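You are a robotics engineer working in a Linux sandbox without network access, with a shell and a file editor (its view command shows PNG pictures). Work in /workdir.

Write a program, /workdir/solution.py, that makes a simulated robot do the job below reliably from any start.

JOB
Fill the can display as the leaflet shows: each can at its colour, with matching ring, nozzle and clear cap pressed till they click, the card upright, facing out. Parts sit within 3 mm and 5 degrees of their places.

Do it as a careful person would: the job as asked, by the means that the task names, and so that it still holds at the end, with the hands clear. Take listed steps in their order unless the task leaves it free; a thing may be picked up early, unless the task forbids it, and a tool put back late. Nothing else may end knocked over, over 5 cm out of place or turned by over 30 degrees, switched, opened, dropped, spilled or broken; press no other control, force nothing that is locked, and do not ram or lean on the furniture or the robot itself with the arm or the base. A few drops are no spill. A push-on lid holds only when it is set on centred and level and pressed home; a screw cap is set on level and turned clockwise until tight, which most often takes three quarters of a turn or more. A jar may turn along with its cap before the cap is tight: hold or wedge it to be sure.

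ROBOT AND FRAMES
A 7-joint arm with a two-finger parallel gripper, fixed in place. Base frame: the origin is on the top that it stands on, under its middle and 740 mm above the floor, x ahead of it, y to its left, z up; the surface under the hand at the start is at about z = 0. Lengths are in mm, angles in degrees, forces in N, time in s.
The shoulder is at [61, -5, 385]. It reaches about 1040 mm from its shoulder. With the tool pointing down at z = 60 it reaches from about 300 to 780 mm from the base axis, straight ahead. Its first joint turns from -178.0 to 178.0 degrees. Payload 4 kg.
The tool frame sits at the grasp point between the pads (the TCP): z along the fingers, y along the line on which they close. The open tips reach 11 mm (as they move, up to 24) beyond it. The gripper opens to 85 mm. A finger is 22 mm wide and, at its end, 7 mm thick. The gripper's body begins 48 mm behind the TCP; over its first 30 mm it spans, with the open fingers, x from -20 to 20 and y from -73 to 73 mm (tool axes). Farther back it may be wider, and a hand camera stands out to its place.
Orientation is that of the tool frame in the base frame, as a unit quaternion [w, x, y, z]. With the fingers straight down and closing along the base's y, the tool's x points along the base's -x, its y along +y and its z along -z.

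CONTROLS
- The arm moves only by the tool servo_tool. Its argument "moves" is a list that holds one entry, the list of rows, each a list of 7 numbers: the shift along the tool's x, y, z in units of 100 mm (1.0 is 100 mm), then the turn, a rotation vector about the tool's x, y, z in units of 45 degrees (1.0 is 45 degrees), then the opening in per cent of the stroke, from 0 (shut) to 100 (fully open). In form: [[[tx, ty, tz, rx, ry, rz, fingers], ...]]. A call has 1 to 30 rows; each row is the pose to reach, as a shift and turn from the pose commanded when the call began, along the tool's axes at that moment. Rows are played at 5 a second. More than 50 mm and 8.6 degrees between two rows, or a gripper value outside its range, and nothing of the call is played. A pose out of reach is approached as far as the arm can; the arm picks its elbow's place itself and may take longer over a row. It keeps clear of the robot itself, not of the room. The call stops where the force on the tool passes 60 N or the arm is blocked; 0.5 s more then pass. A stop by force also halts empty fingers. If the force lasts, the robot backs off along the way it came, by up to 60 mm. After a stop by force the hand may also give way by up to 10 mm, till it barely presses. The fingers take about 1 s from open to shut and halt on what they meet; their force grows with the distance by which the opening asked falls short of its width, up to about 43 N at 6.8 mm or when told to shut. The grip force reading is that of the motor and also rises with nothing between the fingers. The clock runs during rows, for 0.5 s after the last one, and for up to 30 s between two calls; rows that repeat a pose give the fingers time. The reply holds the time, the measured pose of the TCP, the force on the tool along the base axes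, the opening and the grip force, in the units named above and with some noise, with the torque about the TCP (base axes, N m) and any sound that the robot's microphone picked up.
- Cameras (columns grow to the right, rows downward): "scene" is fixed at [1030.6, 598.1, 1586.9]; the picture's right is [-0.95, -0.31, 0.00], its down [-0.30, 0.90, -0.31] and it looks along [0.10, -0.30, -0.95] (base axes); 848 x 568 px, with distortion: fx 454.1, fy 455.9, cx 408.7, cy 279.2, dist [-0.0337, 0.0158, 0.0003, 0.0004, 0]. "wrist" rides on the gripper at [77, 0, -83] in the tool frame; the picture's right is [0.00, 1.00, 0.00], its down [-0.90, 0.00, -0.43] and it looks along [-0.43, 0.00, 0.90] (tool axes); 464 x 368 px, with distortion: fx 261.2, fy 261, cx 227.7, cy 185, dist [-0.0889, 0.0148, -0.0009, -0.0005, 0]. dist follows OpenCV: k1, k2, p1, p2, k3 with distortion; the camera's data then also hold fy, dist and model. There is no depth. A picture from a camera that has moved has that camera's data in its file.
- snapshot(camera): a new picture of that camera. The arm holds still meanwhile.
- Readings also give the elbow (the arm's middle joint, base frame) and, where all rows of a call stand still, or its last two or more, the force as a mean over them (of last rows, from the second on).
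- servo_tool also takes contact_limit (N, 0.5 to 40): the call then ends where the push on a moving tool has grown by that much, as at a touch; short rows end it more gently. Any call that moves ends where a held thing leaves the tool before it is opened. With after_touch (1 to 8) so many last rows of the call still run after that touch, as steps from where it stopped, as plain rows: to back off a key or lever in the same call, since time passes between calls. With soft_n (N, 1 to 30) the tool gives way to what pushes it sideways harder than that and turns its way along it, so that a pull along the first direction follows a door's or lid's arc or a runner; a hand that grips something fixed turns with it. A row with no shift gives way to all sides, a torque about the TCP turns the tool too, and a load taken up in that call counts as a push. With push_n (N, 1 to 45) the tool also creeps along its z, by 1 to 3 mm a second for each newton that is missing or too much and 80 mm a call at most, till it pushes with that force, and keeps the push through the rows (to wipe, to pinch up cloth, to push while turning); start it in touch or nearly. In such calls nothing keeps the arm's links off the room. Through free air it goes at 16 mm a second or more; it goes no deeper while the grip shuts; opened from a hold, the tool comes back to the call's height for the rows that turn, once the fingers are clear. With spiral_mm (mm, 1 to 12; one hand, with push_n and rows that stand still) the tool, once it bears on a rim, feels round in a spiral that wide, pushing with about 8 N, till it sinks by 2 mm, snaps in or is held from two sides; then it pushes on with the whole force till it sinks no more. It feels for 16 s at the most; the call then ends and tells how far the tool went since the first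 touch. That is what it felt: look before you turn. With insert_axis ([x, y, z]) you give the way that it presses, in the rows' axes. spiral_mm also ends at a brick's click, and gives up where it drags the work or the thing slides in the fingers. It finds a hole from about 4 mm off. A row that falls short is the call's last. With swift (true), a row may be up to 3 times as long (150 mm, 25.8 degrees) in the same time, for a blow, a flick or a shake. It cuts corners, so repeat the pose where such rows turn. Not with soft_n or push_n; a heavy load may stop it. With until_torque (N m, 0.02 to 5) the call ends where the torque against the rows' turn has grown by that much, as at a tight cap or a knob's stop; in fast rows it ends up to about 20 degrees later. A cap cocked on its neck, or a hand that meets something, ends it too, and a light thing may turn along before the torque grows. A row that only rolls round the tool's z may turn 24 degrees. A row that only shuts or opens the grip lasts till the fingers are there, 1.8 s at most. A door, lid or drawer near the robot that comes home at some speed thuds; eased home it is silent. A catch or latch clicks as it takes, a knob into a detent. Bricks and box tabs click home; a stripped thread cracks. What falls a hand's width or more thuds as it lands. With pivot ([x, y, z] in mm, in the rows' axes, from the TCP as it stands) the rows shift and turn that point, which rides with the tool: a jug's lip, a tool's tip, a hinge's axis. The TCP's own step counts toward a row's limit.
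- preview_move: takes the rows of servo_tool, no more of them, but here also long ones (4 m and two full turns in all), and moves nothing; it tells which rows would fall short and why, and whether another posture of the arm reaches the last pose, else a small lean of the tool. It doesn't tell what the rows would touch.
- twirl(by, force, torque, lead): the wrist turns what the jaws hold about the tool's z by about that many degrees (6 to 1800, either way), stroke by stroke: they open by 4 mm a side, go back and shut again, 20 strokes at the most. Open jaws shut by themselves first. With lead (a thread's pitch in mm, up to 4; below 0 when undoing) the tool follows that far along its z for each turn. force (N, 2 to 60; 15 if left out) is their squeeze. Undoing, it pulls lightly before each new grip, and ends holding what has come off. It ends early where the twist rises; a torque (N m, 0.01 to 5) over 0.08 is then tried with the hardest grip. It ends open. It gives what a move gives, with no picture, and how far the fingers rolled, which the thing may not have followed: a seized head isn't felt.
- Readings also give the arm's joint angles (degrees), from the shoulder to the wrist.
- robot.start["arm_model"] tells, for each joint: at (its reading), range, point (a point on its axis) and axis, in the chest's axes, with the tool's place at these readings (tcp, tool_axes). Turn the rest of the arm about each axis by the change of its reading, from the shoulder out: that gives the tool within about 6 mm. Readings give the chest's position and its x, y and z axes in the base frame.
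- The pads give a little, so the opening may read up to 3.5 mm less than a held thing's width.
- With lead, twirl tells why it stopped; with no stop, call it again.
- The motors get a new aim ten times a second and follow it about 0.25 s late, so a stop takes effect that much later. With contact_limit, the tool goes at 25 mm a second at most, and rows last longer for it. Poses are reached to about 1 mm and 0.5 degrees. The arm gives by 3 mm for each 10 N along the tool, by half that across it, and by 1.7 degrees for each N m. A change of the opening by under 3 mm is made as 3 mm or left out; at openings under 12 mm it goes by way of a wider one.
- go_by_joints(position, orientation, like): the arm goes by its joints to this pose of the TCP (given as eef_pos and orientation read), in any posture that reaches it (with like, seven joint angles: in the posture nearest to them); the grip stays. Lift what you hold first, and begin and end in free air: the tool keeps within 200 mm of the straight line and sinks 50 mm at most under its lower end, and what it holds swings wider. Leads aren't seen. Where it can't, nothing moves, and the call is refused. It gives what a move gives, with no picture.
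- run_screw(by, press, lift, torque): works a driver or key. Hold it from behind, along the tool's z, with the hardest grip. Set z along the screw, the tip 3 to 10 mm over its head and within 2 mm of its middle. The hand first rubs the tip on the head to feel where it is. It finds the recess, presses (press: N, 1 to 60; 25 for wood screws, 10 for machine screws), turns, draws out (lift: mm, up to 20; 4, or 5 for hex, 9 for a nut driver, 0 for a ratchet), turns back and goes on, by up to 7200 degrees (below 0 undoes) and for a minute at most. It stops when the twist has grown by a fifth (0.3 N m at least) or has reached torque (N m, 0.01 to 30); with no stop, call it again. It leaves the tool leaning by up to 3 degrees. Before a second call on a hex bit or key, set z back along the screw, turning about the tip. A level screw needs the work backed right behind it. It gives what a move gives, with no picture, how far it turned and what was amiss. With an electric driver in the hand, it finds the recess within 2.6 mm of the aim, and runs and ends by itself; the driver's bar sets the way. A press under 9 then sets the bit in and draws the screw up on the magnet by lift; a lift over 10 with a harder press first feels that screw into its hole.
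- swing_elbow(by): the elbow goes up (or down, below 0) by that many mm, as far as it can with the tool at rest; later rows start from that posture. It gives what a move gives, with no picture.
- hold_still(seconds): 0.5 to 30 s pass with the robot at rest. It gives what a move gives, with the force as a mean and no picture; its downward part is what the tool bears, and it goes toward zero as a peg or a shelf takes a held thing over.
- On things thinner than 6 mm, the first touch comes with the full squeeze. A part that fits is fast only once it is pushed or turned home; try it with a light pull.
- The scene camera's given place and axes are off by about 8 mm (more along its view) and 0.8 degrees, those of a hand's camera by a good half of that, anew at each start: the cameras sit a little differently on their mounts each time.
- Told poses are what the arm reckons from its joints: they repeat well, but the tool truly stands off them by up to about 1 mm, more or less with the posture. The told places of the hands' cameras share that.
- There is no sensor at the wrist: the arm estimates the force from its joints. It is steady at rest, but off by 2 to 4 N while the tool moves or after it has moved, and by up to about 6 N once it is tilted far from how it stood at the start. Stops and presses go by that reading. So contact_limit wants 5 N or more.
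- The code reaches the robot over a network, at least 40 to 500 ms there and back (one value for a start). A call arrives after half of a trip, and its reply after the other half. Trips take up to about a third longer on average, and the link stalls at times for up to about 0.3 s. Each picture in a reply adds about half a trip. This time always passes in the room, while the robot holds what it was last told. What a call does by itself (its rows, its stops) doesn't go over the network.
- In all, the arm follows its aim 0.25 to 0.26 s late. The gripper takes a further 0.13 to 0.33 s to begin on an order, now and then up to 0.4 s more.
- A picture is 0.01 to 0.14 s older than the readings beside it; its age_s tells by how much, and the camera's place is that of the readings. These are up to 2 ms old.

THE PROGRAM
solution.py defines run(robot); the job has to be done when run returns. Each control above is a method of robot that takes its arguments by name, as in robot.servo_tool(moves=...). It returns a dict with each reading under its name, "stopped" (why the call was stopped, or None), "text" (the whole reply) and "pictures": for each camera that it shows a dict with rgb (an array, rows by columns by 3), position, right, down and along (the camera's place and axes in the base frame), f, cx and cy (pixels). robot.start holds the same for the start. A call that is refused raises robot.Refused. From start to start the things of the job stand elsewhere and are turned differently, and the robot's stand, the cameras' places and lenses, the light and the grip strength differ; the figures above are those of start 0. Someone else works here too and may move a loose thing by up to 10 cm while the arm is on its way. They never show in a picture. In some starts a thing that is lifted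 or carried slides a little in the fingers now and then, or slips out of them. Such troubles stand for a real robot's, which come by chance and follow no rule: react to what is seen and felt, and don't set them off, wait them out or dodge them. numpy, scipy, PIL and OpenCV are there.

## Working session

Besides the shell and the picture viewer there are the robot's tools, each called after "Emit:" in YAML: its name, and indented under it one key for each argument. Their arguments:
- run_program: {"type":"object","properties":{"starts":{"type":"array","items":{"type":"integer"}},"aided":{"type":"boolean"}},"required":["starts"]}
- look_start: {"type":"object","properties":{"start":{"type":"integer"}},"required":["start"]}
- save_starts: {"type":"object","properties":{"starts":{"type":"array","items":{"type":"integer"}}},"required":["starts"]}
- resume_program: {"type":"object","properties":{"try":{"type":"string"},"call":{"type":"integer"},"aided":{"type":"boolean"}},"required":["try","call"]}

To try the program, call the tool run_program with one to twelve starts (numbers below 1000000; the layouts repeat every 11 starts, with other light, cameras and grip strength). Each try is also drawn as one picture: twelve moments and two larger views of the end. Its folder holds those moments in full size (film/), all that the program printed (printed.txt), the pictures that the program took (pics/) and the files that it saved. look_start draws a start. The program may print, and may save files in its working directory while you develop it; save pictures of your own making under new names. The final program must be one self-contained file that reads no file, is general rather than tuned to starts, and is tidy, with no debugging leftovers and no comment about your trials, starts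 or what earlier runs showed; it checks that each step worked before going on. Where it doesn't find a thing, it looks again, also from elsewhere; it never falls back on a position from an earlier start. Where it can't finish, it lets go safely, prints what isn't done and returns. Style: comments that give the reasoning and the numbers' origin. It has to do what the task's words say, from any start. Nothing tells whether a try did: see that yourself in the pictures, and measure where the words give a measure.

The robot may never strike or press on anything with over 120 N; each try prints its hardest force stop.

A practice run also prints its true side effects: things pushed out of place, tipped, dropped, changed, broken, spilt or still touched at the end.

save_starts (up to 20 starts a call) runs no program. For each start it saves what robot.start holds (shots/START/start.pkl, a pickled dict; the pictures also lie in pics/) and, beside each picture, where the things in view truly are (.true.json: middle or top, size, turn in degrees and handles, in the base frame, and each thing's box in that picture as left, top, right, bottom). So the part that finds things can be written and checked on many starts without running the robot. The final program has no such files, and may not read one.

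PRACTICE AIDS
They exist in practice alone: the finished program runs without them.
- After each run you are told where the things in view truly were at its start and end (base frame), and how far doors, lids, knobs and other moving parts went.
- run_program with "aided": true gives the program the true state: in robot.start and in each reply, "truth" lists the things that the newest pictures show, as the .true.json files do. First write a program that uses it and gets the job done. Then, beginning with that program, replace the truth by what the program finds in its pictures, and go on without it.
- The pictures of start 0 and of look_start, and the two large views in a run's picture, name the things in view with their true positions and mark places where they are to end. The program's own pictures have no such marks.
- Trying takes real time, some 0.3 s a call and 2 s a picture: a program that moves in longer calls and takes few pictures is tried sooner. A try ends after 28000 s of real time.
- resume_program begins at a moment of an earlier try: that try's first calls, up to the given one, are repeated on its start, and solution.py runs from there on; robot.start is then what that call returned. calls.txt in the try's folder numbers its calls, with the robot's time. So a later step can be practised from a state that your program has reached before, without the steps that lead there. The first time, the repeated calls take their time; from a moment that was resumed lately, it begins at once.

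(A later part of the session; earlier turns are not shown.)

```bash
cd /workdir/my; cat src/f_arm.py src/g_plan.py
```

```text
# ------------------------------------------------------------------------------------ moving

STROKE = 85
TOUCH = 7           # the force estimate is off by up to 4 N in motion, so a touch must be firmer than that
BERTH = 45          # the room that the arm leaves round things on its way


class Dropped(Trouble):
    """The part is no longer between the fingers."""


class Arm:
    """Moves the robot, clear of all that the scene holds. T is the tool's measured pose and aim the
    commanded one; the load is the part in the fingers, and grip its pose in the tool frame."""

    def __init__(self, robot, scene):
        self.robot, self.scene = robot, scene
        self.load = self.grip = None
        self.asked = 100
        self.clicks = 0
        self.unknown_below = 290        # until they are found, things may reach as high as the leaflet
        self.note(robot.start)

    def note(self, reply, aim=None):
        w, *xyz = reply['orientation']
        self.T = pose(reply['eef_pos'], Rotation.from_quat([*xyz, w]).as_matrix())
        self.aim = self.T if aim is None or reply.get('stopped') else aim
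        self.joints, self.opening = np.array(reply['joint angles']), reply['opening']
        self.push = reply.get('mean force', reply['force'])[2]
        self.clicks += any(sound in str(reply.get('heard')) for sound in ('snap', 'click'))
        # The pads give by up to 3.5 mm.
        if self.load and self.opening < max(self.load.width - 4, self.load.width * .4):
            part, self.load = self.load, None
            part.last_seen = self.T[:3, 3] * [1, 1, 0]
            raise Dropped(f'the {part.name} slipped out of the fingers')
        return reply.get('stopped')

    def look(self):
        view = View(self.scene.camera, self.robot.snapshot(camera='wrist')['pictures']['wrist'], self.opening)
        if self.load:
            held = copy.copy(self.load)
            held.T, held.original = view.tool @ self.grip, self.load
            view.held = [held]
        return view

    # -- room

    def clearance(self, joints, opening=None, loaded=True, ignore=(), floor=0):
        """The least gap between the arm, in each of these postures, and anything else."""
        balls = hand_balls(self.opening if opening is None else opening)
        if loaded and self.load:
            balls = np.vstack([balls, np.c_[apply(self.grip, self.load.balls()[:, :3]), self.load.balls()[:, 3]]])
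        tools, elbows, wrists = forward(joints)
        forearm = np.stack([wrists + (elbows - wrists) * k for k in (0, .25, .5)], 1)
        centres = np.concatenate([apply(tools, balls[:, :3]), forearm], 1)
        radii = np.r_[balls[:, 3], [52] * 3]
        below = [centres[..., 2] - max(floor, self.unknown_below)] + [b.distance(centres) for b in self.scene.boards]
        gaps = np.min(below, 0) - radii
        # The height of a surface is known far better than the place of a thing.
        gaps = np.minimum(gaps * 8, gaps + 14)
        if self.scene.table is not None:
            # Other furniture may stand beside the table.
            gaps = np.minimum(gaps, np.maximum(self.scene.inside_table(centres) + 90, centres[..., 2] - 300) - radii)
        low, high = centres.min((0, 1)), centres.max((0, 1))
        for thing in self.scene.known(ignore) + ROBOT:
            if norm(thing.centre - thing.centre.clip(low, high)) < norm(thing.size) + 52 + BERTH:
                gaps = np.minimum(gaps, thing.distance(centres) - radii)
        return gaps.min(1)

    def raised(self, joints):
        """The posture itself and higher ones like it, drawn in where the arm is too short."""
        T = forward(joints)[0]
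        inward = (SHOULDER - T[:3, 3]) * [1, 1, 0]
        result = [joints]
        for rise in (50, 120, 200, 300):
            options = postures(shifted(T, rise * Z + np.outer([0, .08, .16, .25, -.2, -.5], inward)))
            for pair in options:
                change = np.nan_to_num(abs(pair - joints).max(1), nan=np.inf)
                if change.min() < 100:
                    result.append(pair[change.argmin()])
                    break
        return result

    def route(self, goal):
        """The shortest chain of straight joint moves that keeps its berth, less near its two ends."""
        ends = np.array([self.joints, goal])
        end_places, end_gaps = forward(ends)[0][:, :3, 3], self.clearance(ends)
        nodes = self.raised(self.joints), self.raised(goal)
        checked = {}

        def lack(a, b):
            key = a.tobytes(), b.tobytes()
            if key not in checked:
                path = np.linspace(a, b, int(abs(b - a).max() / 2.5) + 2)
                away = norm(forward(path)[0][:, None, :3, 3] - end_places, axis=-1)
                wanted = np.minimum((end_gaps * .8 + away * .2).min(1), BERTH)
                gaps = self.clearance(path)
                checked[key] = np.inf if gaps.min() < min(5, end_gaps.min() - 2) else (wanted - gaps).max()
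            return checked[key]

        chains = [[self.joints] + [a] * (i > 0) + [b] * (j > 0) + [goal]
                  for (i, a), (j, b) in itertools.product(*map(enumerate, nodes))]
        chains.sort(key=lambda chain: (abs(np.diff(chain, axis=0)).max(1) + 25).sum())
        best, least = None, np.inf
        for chain in chains:
            worst = max(lack(a, b) for a, b in zip(chain, chain[1:]))
            if worst < least:
                best, least = chain, worst
            if least <= 0:
                break
        if best is None:
            raise Trouble('no clear way for the arm')
        return best

    # -- moves

    def travel(self, goal):
        """Go to a posture, round whatever is in the way."""
        chain = self.route(goal)
        for a, b in zip(chain, chain[1:]):
            # go_by_joints leaves the straight joint move where its arc is too wide, so swings go in pieces.
            for joints in np.linspace(a, b, int((abs(b - a) / [65, 50, 90, 60, 170, 90, 340]).max()) + 2)[1:]:
                T = forward(joints)[0]
                *xyz, w = Rotation.from_matrix(T[:3, :3]).as_quat().tolist()
                try:
                    stopped = self.note(self.robot.go_by_joints(
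                        position=T[:3, 3].tolist(), orientation=[w, *xyz], like=joints.tolist()), T)
                except self.robot.Refused:
                    stopped = self.follow(forward(np.linspace(self.joints, joints, 6)[1:])[0])
                if stopped or norm(self.T[:3, 3] - T[:3, 3]) > 25:
                    raise Trouble(f'the arm did not get through ({stopped})')

    def play(self, poses, **options):
        rows = [[*(inv(self.aim) @ T)[:3, 3] / 100, *turn_between(self.aim, T) / 45, self.asked] for T in poses]
        return self.note(self.robot.servo_tool(moves=[np.array(rows).tolist()], **options), poses[-1])

    def follow(self, corners, step=40, rest=1, **options):
        """Go along straight lines through poses, and rest there for some rows as the motors catch up."""
        poses = []
        for a, b in zip([self.aim, *corners], corners):
            shift, turn = b[:3, 3] - a[:3, 3], turn_between(a, b)
            count = int(max(norm(shift) / step, norm(turn) / 7)) + 1
            poses += [pose(a[:3, 3] + shift * k, a[:3, :3] @ spin(turn * k)) for k in np.arange(1, count + 1) / count]
        while len(poses) + rest > 30:
            stopped = self.play(poses[:20], **options)
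            if stopped:
                return stopped
            poses = poses[20:]
        return self.play(poses + poses[-1:] * rest, **options)

    def reach(self, T):
        """Go straight to a pose. Each new aim is missed by up to 0.5 mm along each axis, at random,
        so only a larger miss is worth correcting."""
        for _ in range(3):
            stopped = self.follow([T], step=25, rest=2)
            if stopped:
                raise Trouble(f'the hand was stopped ({stopped})')
            if abs(self.T - T)[:3, 3].max() < 1 and norm(turn_between(self.T, T)) < 1:
                return
            self.aim = self.T
        if norm((self.T - T)[:3, 3]) > 4:
            raise Trouble('the hand fell short of its place')

    def rise(self, by):
        self.follow([shifted(self.aim, by * Z)], step=25)

    def feel(self, T):
        """Move slowly to a pose, and tell whether something was touched on the way."""
        start = self.aim
        touched = bool(self.follow([T], step=4, rest=2, contact_limit=TOUCH))
        if touched:
            # The aim stays on the line, as far along as the tool got.
            way = (T - start)[:3, 3]
            self.aim = pose(start[:3, 3] + way * (way @ (self.T - start)[:3, 3]) / (way @ way), T[:3, :3])
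        return touched

    def press(self, force):
        """Push straight down till a click or that force, then take the load off. Tell if it clicked."""
        clicks = self.clicks
        self.play([self.aim] * 3)
        start, rest = self.aim, self.push
        while self.clicks == clicks and self.push - rest < force and self.aim[2, 3] > start[2, 3] - 30:
            # The arm gives 1 mm for 1.7 N, and partly sideways, which would drag the light holder along.
            sideways = (.7 * (start - self.T)[:2, 3]).clip(-1, 1)
            if self.play([shifted(self.aim, [*sideways, -2.5])] * 3):
                break
        self.play([shifted(start, (self.T - start)[2, 3] * Z)] * 3)
        return self.clicks > clicks

    def fingers(self, opening):
        self.asked = min(100 * opening / STROKE, 100)
        self.play([self.aim] * 2)

    def take(self, part):
        """Shut the fingers on a part where the scene has it."""
        self.fingers(0)
        if not max(part.width - 4, part.width * .4) < self.opening < part.width + 3:
            self.fingers(part.width + 2 * PLAY)
            raise Trouble(f'the fingers did not close on the {part.name}')
        self.load, self.grip, part.T = part, squared(inv(self.T) @ part.T, part), None

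    def release(self, play=6):
        part, self.load = self.load, None
        part.T = self.T @ self.grip
        self.fingers(part.width + 2 * play)


def squared(grip, part):
    """A part's pose in the tool frame, as flat pads leave it: in the middle and square to them."""
    pitch = np.degrees(np.arctan2(grip[0, 2], grip[2, 2]))
    facing = 180 * (not part.round and grip[1, 1] < 0)
    return pose(grip[:3, 3] * [1, 0, 1], about(Y, pitch) @ about(Z, facing))


# ------------------------------------------------------------------------- choosing hand poses

PLAY = 8                                # between each open finger and a part: several times the error of a fit
HEADINGS = np.arange(0, 360, 15)


def crowding(gap):
    """The cost of passing a thing by this gap."""
    return np.where(gap > 2.5, 3 * np.maximum(1 - gap / 20, 0) ** 2, np.inf)


def firmness(part, grip):
    """How much of the part's wall the pads (22 by 37 mm) bear on, as a share of what is needed."""
    x, _, z = np.moveaxis(apply(grip, np.outer(np.linspace(*part.wall, 60), Z)), -1, 0)
    tip = fingertip(part.width)
    borne = (part.wall[1] - part.wall[0]) * ((abs(x) < 10.5) & (z < tip) & (z > tip - 37)).mean(-1)
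    return np.minimum(borne / part.bearing, 1)


def grips(part):
    """The ways to hold a part, as its poses in the tool frame, and what each costs. The hand may
    lean about the line of closing, and the pads may bear nearer their tips or corners."""
    hold, lean, depth, side = grid(part.holds, np.arange(-180, 180, 10), [-1, .5, 2, 4, 6.5, 10, 15], [0, -3, 3, -6, 6])
    axes = downward(0, lean)
    offset = np.stack([side, 0 * side, depth - fingertip(part.width)], -1)
    held = inv(pose(np.outer(hold, Z) + (axes @ offset[..., None])[..., 0], axes))
    firm, body = firmness(part, held), hand_balls(part.width)[-15:]
    fits = (firm > .35) & ((part.distance(body[:, :3], held) - body[:, 3]).min(1) > 5)
    held, cost = held[fits], (3 * (1 - firm) + .03 * abs(side) + .3 * (hold != part.holds[0]))[fits]
    if part.round:
        return held, cost
    return np.vstack([held, held @ pose(axes=about(Z, 180))]), np.tile(cost, 2)


def upright_grip(card, grip):
    """The card held by the middle of its upper edge, facing the same way as in this grip."""
    tool = pose((card.height + fingertip(card.width) - 10) * Z, downward(180 * (grip[1, 1] < 0)))
    return inv(tool)


class Planner:
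    """Chooses where the hand should stand to look at, take or put a thing."""

    def __init__(self, arm):
        self.arm, self.scene = arm, arm.scene
        # Where a part may be brought, each with the cost of the further handling that it leaves.
        self.goals = [(self.seat_poses, 0), (self.standing_poses, 4), (self.lying_poses, 12)]

    def vantage(self, place, distance, earlier=(), subject=()):
        """A posture from which the camera sees a place, from another side than in the earlier views."""
        heading, pitch, scale = grid(HEADINGS, [12, 25, 38, 50], [1, 1.25, 1.6])
        axes = downward(heading, pitch - 18)
        # The place is to show a little above the picture's middle, clear of the fingers.
        sight = axes @ about(-Y, 18) @ Z
        eyes = place - sight * (distance * scale)[:, None]
        joints, cost = easiest(pose(eyes - axes @ CAMERA[:3, 3], axes))
        cost = cost / 2 + 2 * (scale - 1) + abs(pitch - 30) / 40 + abs(joints - self.arm.joints).max(1) / 120
        for view in earlier:
            other = (place - view.T[:3, 3]) / norm(place - view.T[:3, 3])
            cost += 4 * np.maximum(1 - norm(sight - other, axis=1) / .7, 0)
        rays = place + (eyes - place)[:, None] * np.linspace(.1, 1, 19)[:, None]
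        for thing in self.scene.opaque(subject):
            cost += .3 * np.clip(12 - thing.distance(rays).min(1), 0, 15)
        usable = np.flatnonzero(np.isfinite(cost))
        if len(usable):
            cost[usable] += crowding((self.arm.clearance(joints[usable]) - 20) / 2)
        if not np.isfinite(cost).any():
            raise Trouble('no place to look from')
        return joints[np.nanargmin(cost)]

    def rough_costs(self, part, T, tools):
        """What hand poses at a part in pose T cost by their lean and by the arm's posture alone. The
        fingertips' corners must stay above the part's lowest point."""
        lean, sideways = angle_from_up(-tools[..., :3, 2]), abs(tools[..., 2, 1])
        corners = tools[..., 2, 3] + fingertip(part.width) * tools[..., 2, 2] - 10 * abs(tools[..., 2, 0])
        cost = np.full(lean.shape, np.inf)
        usable = (lean < 66) & (sideways < .4) & (corners > apply(T, part.skin())[:, 2].min())
        if usable.any():
            cost[usable] = easiest(tools[usable])[1] + (lean[usable] / 40) ** 2 + 3 * sideways[usable]
        return cost

    def best_pose(self, part, tools, rough, rise, **surroundings):
        """Of these hand poses at a part, the cheapest that can also be come to from straight above."""
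        tools, cost = tools[np.argsort(rough)[:48]], np.sort(rough)[:48]
        column = shifted(tools[:, None], np.outer([0, 12, 30, rise / 2, rise], Z))
        both = postures(column)
        strains = strain(both).max(1)
        joints = both[np.arange(len(both)), :, strains.argmin(1)]
        cost = cost + strains.min(1) / 2 + abs(np.diff(joints, axis=1)).max((1, 2)) / 60
        usable = np.flatnonzero(np.isfinite(cost))
        if not len(usable):
            return np.inf, None, None
        joints = joints[usable]
        gaps = self.arm.clearance(joints.reshape(-1, 7), part.width + 2 * surroundings.pop('play'),
                                  False, **surroundings).reshape(len(usable), -1).min(1)
        shut = self.arm.clearance(joints[:, 0], part.width, False, **surroundings)
        cost = cost[usable] + crowding(np.minimum(gaps, shut))
        best = cost.argmin()
        return cost[best], tools[usable[best]], joints[best, -1]

    def surroundings(self, part, T):
        """What counts as being in the way of the hand at a part in pose T. On a can the fingers come
        close to what is under the part, and need only stay above the part's underside."""
        under = [p for p in self.scene.parts if p.seated and norm((p.centre - T[:3, 3])[:2]) < 25 and T[2, 3] > 90]
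        return dict(ignore=[part] + under, floor=T[2, 3] if under else 0)

    def take_poses(self, part):
        """The part's frame turned every way that makes no difference, beginning with its y level."""
        if not part.round:
            return part.T[None]
        up = part.T[2, :3]
        return part.T @ pose(axes=about(Z, HEADINGS + np.degrees(np.arctan2(up[1], up[0]))))

    def seat_poses(self, part):
        """The poses in which the part is home. The card may lean out a little in its slot, which takes
        the hand away from the caps."""
        turns = about(Z, HEADINGS) if part.round else about(X, [0, 3])
        return self.scene.home(part) @ pose(axes=turns)

    def spare_places(self, part, radius):
        """A few free, flat spots within easy reach, well apart, and their bearings from the arm."""
        places = chart_points(0, step=20).reshape(-1, 3)
        places[:, 2] = self.scene.floor(places)
        room = np.min([t.distance(places + 15 * Z) for t in self.scene.known([part]) + ROBOT]
                      + [self.scene.inside_table(places)], 0)
        footprint = cylindrical(radius + 30, np.radians(HEADINGS), 0)
        flat = (self.scene.floor(places[:, None] + footprint) == places[:, 2:]).all(1)
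        x, y, _ = (places - SHOULDER).T
        merit = np.minimum(room, 150) - np.maximum(abs(np.hypot(x, y) - 520) - 80, 0)
        merit -= .03 * norm(places - self.scene.holder.centre, axis=1) + 1000 * (~flat | (room < radius + 25))
        chosen = []
        while len(chosen) < 3 and merit.max() > -500:
            chosen.append(merit.argmax())
            merit[norm(places - places[chosen[-1]], axis=1) < 130] = -np.inf
        if not chosen:
            raise Trouble(f'there is no free spot for the {part.name}')
        return places[chosen, None], np.degrees(np.arctan2(y, x))[chosen, None]

    def standing_poses(self, part):
        """The card stands in the arm's own plane, where the hand rights itself by the wrist's bend alone."""
        places, bearings = self.spare_places(part, part.size[0] / 2)
        return on_surface(places, bearings + (HEADINGS if part.round else [0, 180])).reshape(-1, 4, 4)

    def lying_poses(self, part):
        """The ways to lay a part down from which it is best stood up."""
        places, bearings = self.spare_places(part, part.height / 2)
        poses = on_surface(places + part.width / 2 * Z, bearings + np.arange(0, 360, 90)).reshape(-1, 4, 4)
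        poses, trial, costs = poses @ pose(-part.height / 2 * X, about(Y, 90)), copy.copy(part), []
        for trial.T in poses:
            costs.append(self.take(trial, self.goals[:2])[0])
        poses = poses[np.argsort(costs)[:np.isfinite(costs).sum().clip(1, 3)]]
        return np.vstack([poses, poses @ pose(axes=about(Z, 180))])

    def put(self, part, goal, poses, grip):
        """Cost, hand pose and posture above it for bringing a part in this grip to one of a goal's poses."""
        tools = poses @ inv(grip)
        cost, tool, above = self.best_pose(part, tools, self.rough_costs(part, poses[0], tools), part.entry + HOVER,
                                           play=6, **self.surroundings(part, poses[0]))
        if goal == self.seat_poses and part.snaps:
            cost += 15 * max(.85 - firmness(part, grip), 0)         # a push would twist it out of a scant grip
        if goal != self.seat_poses and not part.round and np.isfinite(cost):
            cost += self.put(part, self.seat_poses, self.seat_poses(part), upright_grip(part, grip))[0]
        return cost, tool, above

    def bring(self, part, grip):
        """Whether a part in this grip is best brought straight home, the hand pose for putting it,
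        and the posture above that."""
        best = np.inf, False, None, None
        for goal, extra in self.goals[:2 + part.round]:
            if extra < best[0]:
                cost, tool, above = self.put(part, goal, goal(part), grip)
                if cost + extra < best[0]:
                    best = cost + extra, goal == self.seat_poses, tool, above
        if best[2] is None:
            raise Trouble(f'the hand finds no room to put the {part.name}')
        return best[1:]

    def take(self, part, goals=None):
        """The cost, the hand pose at which to take a part, and the posture above it: chosen together
        with the pose for putting it, since the grip is the same for both."""
        held, weakness = grips(part)
        tools = self.take_poses(part) @ inv(held)[:, None]
        rough = self.rough_costs(part, part.T, tools)
        for tool in part.shunned:
            rough += 3 * (abs(tools[..., :3, :3] - tool[:3, :3]).max((-1, -2)) < .45)
        usable = np.flatnonzero(np.isfinite(rough.min(1)))
        best = np.inf, None, None
        for goal, extra in goals or self.goals[:2 + part.round]:
            if extra >= best[0] or not len(usable):
                break
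            poses = goal(part)
            turned = self.rough_costs(part, poses[0], poses @ inv(held[usable])[:, None]).min(1)
            bounds = extra + weakness[usable] + rough[usable].min(1) + turned
            for bound, i in sorted(zip(bounds, usable))[:100]:
                if bound >= best[0]:
                    break
                rise = max(part.top - tools[i, rough[i].argmin(), 2, 3] + 45, 50)
                cost, tool, joints = self.best_pose(part, tools[i], rough[i], rise,
                                                    play=PLAY, **self.surroundings(part, part.T))
                cost += extra + weakness[i]
                if cost < best[0]:
                    cost += self.put(part, goal, poses, held[i])[0]
                if cost < best[0]:
                    best = cost, tool, joints
        return best
```

```bash
cd /workdir/my; cat src/h_job.py src/z_debug.py
```

```text
# ----------------------------------------------------------------------------------- the job

HOVER = 45          # a carried part arrives this far above where it would first touch
# Where a part rests on its mate instead of going in, these offsets are tried in turn. A ring has
# the least play, 1.3 mm all round, so the offsets are that far apart.
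PECKS = [(0, 0), (0, 0)] + [(r * np.cos(a), r * np.sin(a)) for r, turn in ((1.6, 0), (3, .5))
                            for a in (np.array([0, 3, 1, 4, 2, 5]) + turn) * np.pi / 3]
# Overview pictures as (bearing, the camera's distance from the base axis, its height, its pitch outwards).
SWEEP = ([(b, 390, 520, -15) for b in (3, -30, -63)] + [(b, 520, 500, 15) for b in (-45, -15, 15, 45, 75)]
         + [(b, 390, 520, -15) for b in (69, 36)])


class Job:
    def __init__(self, robot):
        self.scene = Scene()
        self.arm = Arm(robot, self.scene)
        self.planner = Planner(self.arm)

    # -- looking

    def look_at(self, place, distance, count, subject=(), earlier=()):
        views = []
        for _ in range(count):
            self.arm.travel(self.planner.vantage(place, distance, [*earlier, *views], subject))
            views.append(self.arm.look())
        return views

    def sweep(self):
        """Pictures of the whole table, each taken from over a part of it that has been seen to be table."""
        scene, views = self.scene, []
        for bearing, out, height, pitch in SWEEP:
            eye = SHOULDER * X + cylindrical(out, np.radians(bearing), height)
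            if scene.table is None or scene.inside_table(eye) > -20:
                axes = downward(bearing + 180, -pitch - 25.5)
                self.arm.travel(easiest(pose(eye - axes @ CAMERA[:3, 3], axes))[0])
                views.append(self.arm.look())
                if scene.leaflet.T is None:
                    scene.find_table(views)
        return views

    def survey(self):
        scene, arm = self.scene, self.arm
        arm.fingers(STROKE)
        arm.rise(max(400 - arm.T[2, 3], 0))
        views = self.sweep()
        scene.find_leaflet(views)
        arm.unknown_below = 140             # the cans are the next tallest
        if not scene.find_holder(views):
            views += self.search_holder()
        views += self.look_at(scene.holder.centre, 290, 4, [scene.holder])
        scene.calibrate(views)
        scene.fit([scene.leaflet], views, 3 * SLIDE)
        scene.find_boards(views)
        # Most parts stand on or near the boards. Whatever else seems to be a part gets two close looks too.
        for board in scene.boards:
            views += self.look_at(board.centre, 330, 2)
        for _ in range(2):
            scene.find_parts(views)
            count = len(views)
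            for part in scene.known([scene.leaflet, scene.holder]):
                close = [view for view in views if view.shows(part.centre, 450)]
                views += self.look_at(part.centre, 300, 2 - len(close), scene.parts, close)
            if len(views) == count:
                break
        for part in scene.parts[:4] + [scene.card]:
            if part.T is None:
                self.search(part)
        arm.unknown_below = 0

    def search_places(self, near):
        """Places to look at, one picture's width apart over the table, the nearest first."""
        places = chart_points(0, step=220).reshape(-1, 3)
        places = places[(self.scene.inside_table(places) > 20) & (norm(places - SHOULDER * X, axis=1) < 950)]
        places = [p for p in places if min(t.distance(p[None] + Z)[0] for t in self.scene.opaque() + ROBOT) > 0]
        return [near] + sorted(places, key=lambda p: norm(p - near))

    def search_with(self, find, near, name):
        """Look round a place, then ever further off, till find succeeds on the latest pictures."""
        views = []
        for i, place in enumerate(self.search_places(near)):
            try:
                views = views[-4:] + self.look_at(place, 340, 2 if i else 3)
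            except Dropped:
                raise
            except Trouble:
                continue
            if find(views):
                return views
        raise Trouble(f'the {name} is nowhere to be seen')

    def search_holder(self):
        holder = self.scene.holder
        near = np.array([520., 0, 0]) if holder.T is None else holder.centre
        return self.search_with(self.scene.find_holder, near, holder.name)

    def search(self, part):
        near = self.scene.holder.centre if part.last_seen is None else part.last_seen
        part.T = None
        self.search_with(lambda views: self.scene.find(part, views), near, part.name)

    def inspect(self, part):
        """Measure a loose part from two sides. Anything near it that has gone from its place is
        found again too, since it may now stand in the hand's way."""
        scene = self.scene
        for _ in range(4):
            if part.T is None:
                self.search(part)
            part.last_seen = part.centre
            views = self.look_at(part.centre, 165 + part.height / 2, 2, [part])
            scene.locate(part, views, part.last_seen, 8 + part.height / 10, part.T)
            if all(scene.presence(part, [view])[0] > PRESENT for view in views):
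                scene.settle(part, views)
                gone = [p for p in scene.known([part, scene.leaflet]) if not p.seated and scene.gone(p, views)]
                for other in gone:
                    self.find_again(other, views)
                if not gone or not scene.gone(part, self.look_at(part.centre, 200, 1, [part])):
                    return views
            part.T = None
            scene.find(part, views)
        raise Trouble(f'the {part.name} cannot be made out')

    def find_again(self, thing, views):
        if thing is self.scene.holder:
            if not self.scene.find_holder(views):
                self.search_holder()
        else:
            thing.last_seen = thing.centre
            if not self.scene.find(thing, views):
                self.search(thing)

    # -- taking

    def check_place(self, part, views):
        """Take one more picture of a part that the hand is coming to, and fit it afresh."""
        view, before = self.arm.look(), part.T
        self.scene.fit([part], [view], [1.5, 1.5, 0, 0, 0, 1.5], doubt=[2, 2, 0, 0, 0, 2])
        if norm(part.T[:3, 3] - before[:3, 3]) > 5 or self.scene.presence(part, [view])[0] < PRESENT:
            part.T = before
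            raise Trouble(f'the {part.name} is no longer where it was')
        return view

    def pick(self, part):
        arm, scene = self.arm, self.scene
        arm.fingers(STROKE)
        views = self.inspect(part)
        _, tool, above = self.planner.take(part)
        if tool is None:
            raise Trouble(f'the hand finds no room to take the {part.name}')
        relative = inv(part.T) @ tool
        arm.fingers(part.width + 2 * PLAY)
        arm.travel(above)
        top = arm.T[2, 3]
        try:
            self.check_place(part, views)
            arm.reach(shifted(part.T @ relative, (top - tool[2, 3]) * Z))
            if arm.feel(part.T @ relative) and arm.T[2, 3] > tool[2, 3] + 2:
                part.shunned.append(tool)
                raise Trouble(f'the fingers met something beside the {part.name}')
            self.check_place(part, views)
            arm.reach(part.T @ relative)
            arm.take(part)
        except Trouble:
            arm.rise(top - arm.T[2, 3])
            raise
        bottom = apply(arm.T @ arm.grip, part.skin())[:, 2].min()
        tops = [t.top for t in scene.known([scene.leaflet]) if t.distance(arm.T[None, :3, 3])[0] < 150]
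        arm.rise(max(max(tops, default=0) + 20 - bottom, 60))

    # -- putting

    def check_grip(self, view):
        """See whether the part has slid or swung between the pads. One picture tells these apart
        poorly, so the simplest explanation is taken that fits nearly as well as any."""
        arm, part = self.arm, self.arm.load
        held = view.tool @ arm.grip
        axes = view.tool[:3, :3] @ about(Y, np.degrees(np.arctan2(*view.tool[2, [0, 2]])))      # z is up
        poses = [held]
        for spread in ([0, 0, 3, 0, 0, 0], [2, 0, 3, 0, 0, 0], [2, 0, 3, 0, 3, 0]):
            part.T = held
            self.scene.fit([part], [view], spread, axes)
            poses.append(part.T)
        part.T = held
        scores = self.scene.scorer([part], [view])(np.array(poses), 1)
        self.report_grip(poses, scores, view)
        view.held[0].T, part.T = poses[(scores * [1.2, 1.1, 1.05, 1]).argmax()], None
        arm.grip = inv(view.tool) @ view.held[0].T

    def report_grip(self, *a):
        pass

    def check_display(self, views, pocket):
        """Measure the holder, and the can that a part is to go on. Tell whether it is about where it was."""
        scene = self.scene
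        before = scene.holder.T
        scene.fit(scene.display(), views, 2 * SLIDE)
        if scene.presence(scene.holder, views[-1:])[0] < PRESENT:
            self.find_again(scene.holder, views[-1:])
        if abs(scene.holder.T - before)[:3, 3].max() > 8 or norm(turn_between(before, scene.holder.T)) > 3:
            return False
        if scene.stack(pocket):
            scene.fit(scene.stack(pocket), views, [1, 1, 0, 0, 0, 0], doubt=[.6, .6, 0, 0, 0, 0])
        return True

    def hand_for(self, goal):
        """The hand pose, nearest to the present one, that holds the load at a goal."""
        arm = self.arm
        if arm.load.round:
            turn = goal[:3, :3].T @ (arm.aim @ arm.grip)[:3, :3]
            goal = goal @ pose(axes=about(Z, np.degrees(np.arctan2(turn[1, 0] - turn[0, 1], turn[0, 0] + turn[1, 1]))))
        return goal @ inv(arm.grip)

    def deliver(self, part):
        """Bring the part in the hand home if this grip allows it, else to where it can be taken anew."""
        arm = self.arm
        for _ in range(4):
            home, tool, above = self.planner.bring(part, arm.grip)
            goal = tool @ arm.grip
            arm.travel(above)
            view = arm.look()
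            self.check_grip(view)
            if norm(turn_between(self.hand_for(goal), tool)) > 8:
                continue
            if not home:
                self.set_down(part, goal)
                if not arm.load:
                    return
                continue
            in_holder = inv(self.scene.home(part)) @ goal
            if self.check_display([view], part.pocket):
                return self.insert(part, in_holder, view)
        raise Trouble(f'the {part.name} could not be brought to its place')

    def set_down(self, part, goal):
        arm = self.arm
        arm.reach(shifted(self.hand_for(goal), 12 * Z))
        arm.feel(shifted(self.hand_for(goal), -6 * Z))
        if part is self.scene.card:
            return self.regrip_card(goal[2, 3])
        arm.release()
        arm.rise(part.top - arm.T[2, 3] + 50)

    def regrip_card(self, floor):
        """Only an upright hand fits between the caps. So the card is stood on its edge, where the
        half-open fingers keep it from falling while the hand rights itself about them."""
        arm, card = self.arm, self.scene.card
        arm.release(5)
        card.T = on_surface([*card.T[:2, 3], floor], np.degrees(np.arctan2(card.T[1, 0], card.T[0, 0])))
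        relative = inv(upright_grip(card, arm.grip))
        arm.reach(card.T @ relative)
        self.scene.fit([card], [arm.look()], [3, 0, 0, 0, 0, 0], card.T[:3, :3])
        arm.reach(card.T @ relative)
        arm.take(card)
        arm.rise(60)

    def insert(self, part, in_holder, first_view):
        arm, scene, views = self.arm, self.scene, [first_view]
        clicks, lift = arm.clicks, (part.entry + 5) * Z
        for peck in PECKS:
            arm.reach(shifted(self.hand_for(scene.home(part) @ in_holder), lift))
            views.append(arm.look())
            self.check_grip(views[-1])
            if not self.check_display(views, part.pocket):
                arm.rise(HOVER)
                return self.deliver(part)
            # A touch may shift the holder, so only the next picture counts after it.
            views, home = [], scene.home(part)
            tool = shifted(self.hand_for(home @ in_holder), home[:3, :2] @ peck)
            arm.reach(shifted(tool, lift))
            arm.feel(shifted(tool, -6 * Z))
            gap = arm.T[2, 3] - tool[2, 3]
            if arm.clicks > clicks or gap < part.engaged and (not part.snaps or arm.press(22)):
                return self.leave(part)
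            if arm.T[2, 3] - tool[2, 3] < min(part.engaged, 5):
                return self.leave(part, pressed=False)
            arm.rise(lift[2] - gap)
        arm.rise(HOVER)
        raise Trouble(f'the {part.name} does not go in')

    def leave(self, part, pressed=True):
        """Let go of a part that is in its place, and make sure that it is."""
        arm, scene = self.arm, self.scene
        arm.release()
        part.T = scene.home(part)
        arm.rise(max(part.top - arm.T[2, 3] + 45, 50))
        if not pressed and not self.press_home(part):
            raise Trouble(f'the {part.name} did not click')
        part.seated = True
        views = [arm.look()]
        self.check_display(views, part.pocket)
        if not part.snaps and scene.gone(part, views):
            part.seated = False
            raise Trouble(f'the {part.name} did not stay in its place')

    def press_home(self, part):
        """A weak grip slides on a part before it clicks; then the fingertips press on its top instead."""
        arm = self.arm
        opening = 25 if isinstance(part, Ring) else 0       # astride the valve cup, or together
        arm.fingers(opening)
        heading = np.degrees(np.arctan2(arm.T[1, 1], arm.T[0, 1])) - 90
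        tool = pose(part.T[:3, 3] + (part.height + fingertip(opening)) * Z, downward(heading))
        clicks = arm.clicks
        arm.reach(shifted(tool, 30 * Z))
        arm.reach(shifted(tool, 12 * Z))
        arm.feel(shifted(tool, -4 * Z))
        clicked = arm.clicks > clicks or arm.press(35)
        arm.rise(50)
        arm.fingers(STROKE)
        return clicked

    # -- the whole

    def fit_part(self, part):
        for _ in range(7):
            try:
                if not self.arm.load:
                    self.pick(part)
                self.deliver(part)
            except Trouble as trouble:
                print(f'{trouble}; trying again')
            if part.seated:
                return
        raise Trouble(f'the {part.name} could not be fitted')

    def fill(self):
        scene = self.scene
        self.survey()
        for kind in (Can, Ring, Nozzle, Cap, Card):
            # The nearest first, since the hand leans over them to reach the farther ones.
            parts = sorted((p for p in scene.parts if isinstance(p, kind)),
                           key=lambda p: np.inf if p.T is None else norm((p.centre - SHOULDER)[:2]))
            for part, pocket in zip(parts, COLOURS):
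                if kind in (Nozzle, Cap):
                    part.pocket = pocket
                self.fit_part(part)


def run(robot):
    job = Job(robot)
    try:
        job.fill()
    except Trouble as trouble:
        print(f'Stopped: {trouble}.')
    left = [part.name for part in job.scene.parts if not part.seated]
    print('Not done: ' + ', '.join(left) + '.' if left else 'The display is filled.')
# ===== development only =====
import os, pickle, time, traceback
np.set_printoptions(suppress=True, precision=1, linewidth=200)
cv2.setNumThreads(1)
_MAXT=3
class _D: troubles=0; calls=0; t=0; depth=0; truth=None; states={}; job=None; f=None; pic=0; cands=[]
def log(*a):
    if _D.f is None: _D.f=open('log.txt','a')
    print('%4d %6.1f c%4.0f '%(_D.calls,_D.t,time.process_time())+' '*_D.depth, *a, file=_D.f, flush=True)
class _Robot:
    def __init__(s, r): s._r=r; s.start=r.start; s.Refused=r.Refused
    def __getattr__(s, n):
        def call(**k):
            try: r=getattr(s._r,n)(**k)
            except s.Refused as e:
                _D.calls+=1; log('REFUSED',n,e); raise
            _D.calls+=1; _D.t=r.get('time',_D.t)
            if r.get('truth') is not None and n=='snapshot': _D.truth=r['truth']
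            if n=='snapshot': _D.pic=_D.calls; log('pic',_D.calls)
            else:
                log('.',n[:5],len(k['moves'][0]) if 'moves' in k else '', 'T' if 'contact_limit' in k else '',np.array(r['eef_pos']),'F',np.array(r.get('mean force',r['force'])),'op',r['opening'],'g',r['gripper_force'],
                    'q',np.round(r['joint angles']).astype(int) if n[0]=='g' else '', r['stopped'] or '', r.get('heard') or '')
            return r
        return call
def _name(n):
    for a,b in ((' pocket',''),(' colour',''),('spray ',''),('clear over',''),('can display ',''),('display ','')): n=n.replace(a,b)
    return n
def _true(p,T=None):
    if _D.truth is None: return ''
    T=p.T if T is None else T
    if T is None: return 'lost'
    tr=_D.truth; 
    if isinstance(tr,dict): tr=tr.get('things') or [t for v in tr.values() for t in (v['things'] if isinstance(v,dict) else v)]
    c=[t for t in tr if _name(t['name'])==p.name]
    if not c: return 'nt'
    ce=T[:3,3]+T[:3,2]*p.height/2
    t=min(c,key=lambda t:norm(ce-t['centre']))
    dy='' if p.round else ' dyaw%.1f'%((np.degrees(np.arctan2(T[1,0],T[0,0]))-t['yaw']+180)%360-180)
    return 'ERR %s tilt %.0f/%.0f%s'%(ce-t['centre'],angle_from_up(T[:3,2]),t.get('tilt',0),dy)
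def _desc(p,T=None):
    T=p.T if T is None else T
    if T is None: return p.name+' None'
    return '%s %s t%.0f y%.0f %s'%(p.name,T[:3,3]+T[:3,2]*p.height/2,angle_from_up(T[:3,2]),np.degrees(np.arctan2(T[1,0],T[0,0])),_true(p,T))
def _wrap(cls,name,after=None,enter=True):
    if not hasattr(cls,name): return
    f=getattr(cls,name)
    def g(self,*a,**k):
        if enter: log('>',name,*[x.name if isinstance(x,Thing) else x for x in a if isinstance(x,(Thing,str,int,float))]); _D.depth+=1
        try: r=f(self,*a,**k)
        except Trouble as e:
            if not hasattr(e,'told'):
                e.told=1; log('!! TROUBLE',e); _D.troubles+=1
                if _D.troubles>=_MAXT: raise RuntimeError('too many troubles')
            raise
        finally: _D.depth-=enter
        if after: after(self,r,*a)
        return r
    setattr(cls,name,g)
def _snap(sc):
    return dict(offset=sc.camera.offset,tint=sc.camera.table_tint.copy(),table=sc.table,boards=[(b.T,tuple(b.size)) for b in sc.boards],
                things=[{k:copy.deepcopy(v) for k,v in vars(t).items() if k!='original'} for t in (sc.leaflet,sc.holder,*sc.parts)])
def _restore(sc,s):
    sc.camera.offset,sc.camera.table_tint,sc.table=s['offset'],s['tint'],s['table']; sc.boards=[Thing('board',T,z) for T,z in s['boards']]
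    for t,d in zip((sc.leaflet,sc.holder,*sc.parts),s['things']): vars(t).update(d)
def _fit(sc,r,things,views,*a):
    s=_snap(sc)
    for v in views[-3:]: _D.states[v.n]=dict(s,opening=v.opening,subject=things[0].name,held=[(h.name,h.T) for h in v.held])
def _look(arm,v): v.n=_D.pic; _D.states[v.n]=dict(_snap(arm.scene),opening=v.opening,subject=None,held=[(h.name,h.T) for h in v.held])
def _dump(): pickle.dump(_D.states,open('states.pkl','wb'))
def _lean(T): return 'lean%.0f head%.0f'%(angle_from_up(-T[:3,2]),np.degrees(np.arctan2(T[1,1],T[0,1]))-90)
_wrap(Scene,'fit',_fit,False); _wrap(Arm,'look',_look,False)
_wrap(Scene,'calibrate',lambda s,r,*a:log('offset',s.camera.offset[:3,3],turn_between(np.eye(4),s.camera.offset),_desc(s.holder)),False)
_wrap(Scene,'find',lambda s,r,p,*a:log('find',[_desc(q) for q in s.parts if q.name==p.name and not q.seated]),False)
_wrap(Scene,'locate',None,False)
Scene.report_candidate=lambda s,p,pl,score,pr,vi: pr>.3 and log('   cand',p.name,p.centre.round(),'t%.0f s%.0f p%.2f v%.1f'%(angle_from_up(p.T[:3,2]),score,pr,vi))
Job.report_grip=lambda j,P,sc,v: log('gripfit',' | '.join('%s p%.0f s%.0f'%((inv(P[0])@T)[[0,2],3],turn_between(P[0],T)[1],s) for T,s in zip(P,sc)))
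for n in 'survey sweep search search_holder find_again pick deliver set_down regrip_card insert leave press_home finish let_go'.split(): _wrap(Job,n)
_wrap(Job,'inspect',lambda j,r,p:log('=',_desc(p),'pres',[round(float(j.scene.presence(p,[v])[0]),2) for v in r]))
_wrap(Job,'check_place',lambda j,r,p,*a:log('place',_desc(p),'pres %.2f %.2f'%j.scene.presence(p,[r])),False)
_wrap(Job,'check_grip',lambda j,r,v:log('grip',j.arm.grip[:3,3],'pitch %.1f'%np.degrees(np.arctan2(j.arm.grip[0,2],j.arm.grip[2,2])),_desc(j.arm.load,v.tool@j.arm.grip)),False)
_wrap(Job,'check_display',lambda j,r,v,pk:log('display',r,_desc(j.scene.holder),'pres %.2f %.2f'%j.scene.presence(j.scene.holder,v[-1:]),[_desc(p) for p in j.scene.stack(pk)[:1]]),False)
_wrap(Planner,'take',lambda s,r,p,*a:a or r[1] is None or log('take c%.1f'%r[0],r[1][:3,3],_lean(r[1]),'q',r[2].round()),False)
_wrap(Planner,'bring',lambda s,r,p,*a:log('bring',r[0],r[1][:3,3],_lean(r[1]),'q',r[2].round()),False)
_wrap(Arm,'take',lambda s,r,p:log('took',s.grip[:3,3],'pitch %.1f'%np.degrees(np.arctan2(s.grip[0,2],s.grip[2,2]))),False)
_wrap(Arm,'press',lambda s,r,*a:log('pressed',r),False)
_fp=Job.fit_part
def _fit_part(j,p):
    if p.seated: return
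    pickle.dump(dict(_snap(j.scene),asked=j.arm.asked),open('ck_%d.pkl'%_D.calls,'wb')); _dump()
    log('#### PART',p.name,p.pocket); _fp(j,p)
Job.fit_part=_fit_part
_run=run
def run(robot):
    r=_Robot(robot); _D.t=robot.start['time']
    if robot.start['time']>1:
        path=open('/workdir/my/resume.txt').read().strip(); _D.calls=int(path.split('_')[-1][:-4])
        def survey(j):
            s=pickle.load(open(path,'rb')); _restore(j.scene,s); j.arm.asked=s['asked']; j.arm.unknown_below=0
        Job.survey=survey
    try: _run(r)
    except Exception:
        log(traceback.format_exc()); print(traceback.format_exc()[-600:])
    finally: _dump(); log('END')
```

```bash
cd /workdir; cat my/lg.sh; cat my/ov.py; ls runs/ | tail -8; ls runs/014_start0
```

```text
#!/bin/bash
# lg.sh RUN FROM TO [all]  : compact log
f=$(ls -d /workdir/runs/$1* | head -1)/log.txt
awk -v a=$2 -v b=$3 '$1>=a && $1<=b' $f | sed -E 's/^ *([0-9]+) +([0-9]+)\.[0-9] c *[0-9]+ +/\1 /; s/  +/ /g; s/\[ /[/g; s/ \]/]/g' | { if [ "$4" = all ]; then grep -v " cand \| pic "; else grep -v "^[0-9]* \. \| pic \| cand "; fi; } | cut -c1-${W:-200}
# python my/ov.py RUN n1,n2,... [cols] [z]   overlays of a run's pictures with the scene as fitted
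from off import *
import pickle
def restore(s):
    sc=Scene(); sc.camera.offset,sc.camera.table_tint,sc.table=s['offset'],s['tint'],s['table']; sc.boards=[Thing('board',T,z) for T,z in s['boards']]
    for t,d in zip((sc.leaflet,sc.holder,*sc.parts),s['things']): vars(t).update(d)
    return sc
def rundir(r): return glob.glob(f'/workdir/runs/{r}*')[0] if not os.path.isdir(f'/workdir/runs/{r}') else f'/workdir/runs/{r}'
def picfile(d,n):
    ns=[int(l.split()[0]) for l in open(d+'/log.txt') if ' pic ' in l]
    fs=sorted(glob.glob(d+'/pics/*wrist.png'),key=lambda f:int(os.path.basename(f).split('_')[0]))
    return fs[-len(ns):][ns.index(n)]
def getview(d,n,sc,st):
    v=mkview(sc.camera,picfile(d,n),st['opening']); v.n=n
    for name,T in st['held']:
        o=next((p for p in sc.parts if p.name==name and p.T is None),None) or min((p for p in sc.parts if p.name==name),key=lambda p:norm(p.T-T))
        h=copy.copy(o); h.T=T; h.original=o; v.held.append(h)
    return v
if __name__=='__main__':
    d=rundir(sys.argv[1]); S=pickle.load(open(d+'/states.pkl','rb')); ims=[]
    a=sys.argv[2]
    ns=[n for n in S if int(a.split('-')[0])<=n<=int(a.split('-')[1])] if '-' in a else map(int,a.split(','))
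    cols=int(sys.argv[3]) if len(sys.argv)>3 else 3
    for n in ns:
        st=S[n]; sc=restore(st); v=getview(d,n,sc,st)
        sub=[t for t in sc.known() if t.name==st['subject']]
        if len(sys.argv)>4 and sub:
            t=min(sub,key=lambda t:norm(t.centre-v.tool[:3,3])); im=zoom(v,t,px=1400//cols)
        else: im=overlay(v,sc.known()+v.held,min(1400/cols/464,2))
        cv2.putText(im,str(n),(5,20),0,.7,(255,255,0),2); ims.append(im)
    montage(ims,cols,'/workdir/my/a.png')
010_start11
011_start0
012_start0
013_start0
014_start0
014_start1
014_start5
014_start7
calls.txt
ck_117.pkl
ck_141.pkl
ck_173.pkl
ck_204.pkl
ck_235.pkl
ck_269.pkl
ck_343.pkl
ck_44.pkl
ck_68.pkl
ck_92.pkl
film
film.png
log.txt
pics
printed.txt
solution.py
states.pkl
```

```bash
cd /workdir; grep -n "PART\|TROUBLE" runs/014_start0/log.txt | cut -c1-160; grep -n "PART\|TROUBLE" runs/014_start7/log.txt | cut -c1-160
```

```text
125:  44  113.0 c  59  #### PART green can green
168:  68  179.9 c  61  #### PART red can red
211:  92  224.1 c  62  #### PART yellow can yellow
255: 117  269.3 c  64  #### PART blue can blue
298: 141  311.4 c  65  #### PART yellow ring yellow
350: 173  364.9 c  66  #### PART blue ring blue
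401: 204  413.6 c  68  #### PART red ring red
452: 235  461.6 c  69  #### PART green ring green
506: 269  525.0 c  71  #### PART nozzle red
524: 281  548.3 c  71   !! TROUBLE the nozzle is no longer where it was
542: 293  569.6 c  72   !! TROUBLE the nozzle is no longer where it was
614: 343  645.0 c  74  #### PART nozzle yellow
672: 380  712.9 c  75   !! TROUBLE the nozzle is no longer where it was
694:    log('#### PART',p.name,p.pocket); _fp(j,p)
117:  38   98.0 c  53  #### PART green can green
160:  62  162.7 c  55  #### PART red can red
179:  75  185.8 c  56   !! TROUBLE the red can is no longer where it was
198:  88  207.5 c  57   !! TROUBLE the red can is no longer where it was
217: 101  228.9 c  58   !! TROUBLE the red can is no longer where it was
239:    log('#### PART',p.name,p.pocket); _fp(j,p)
```

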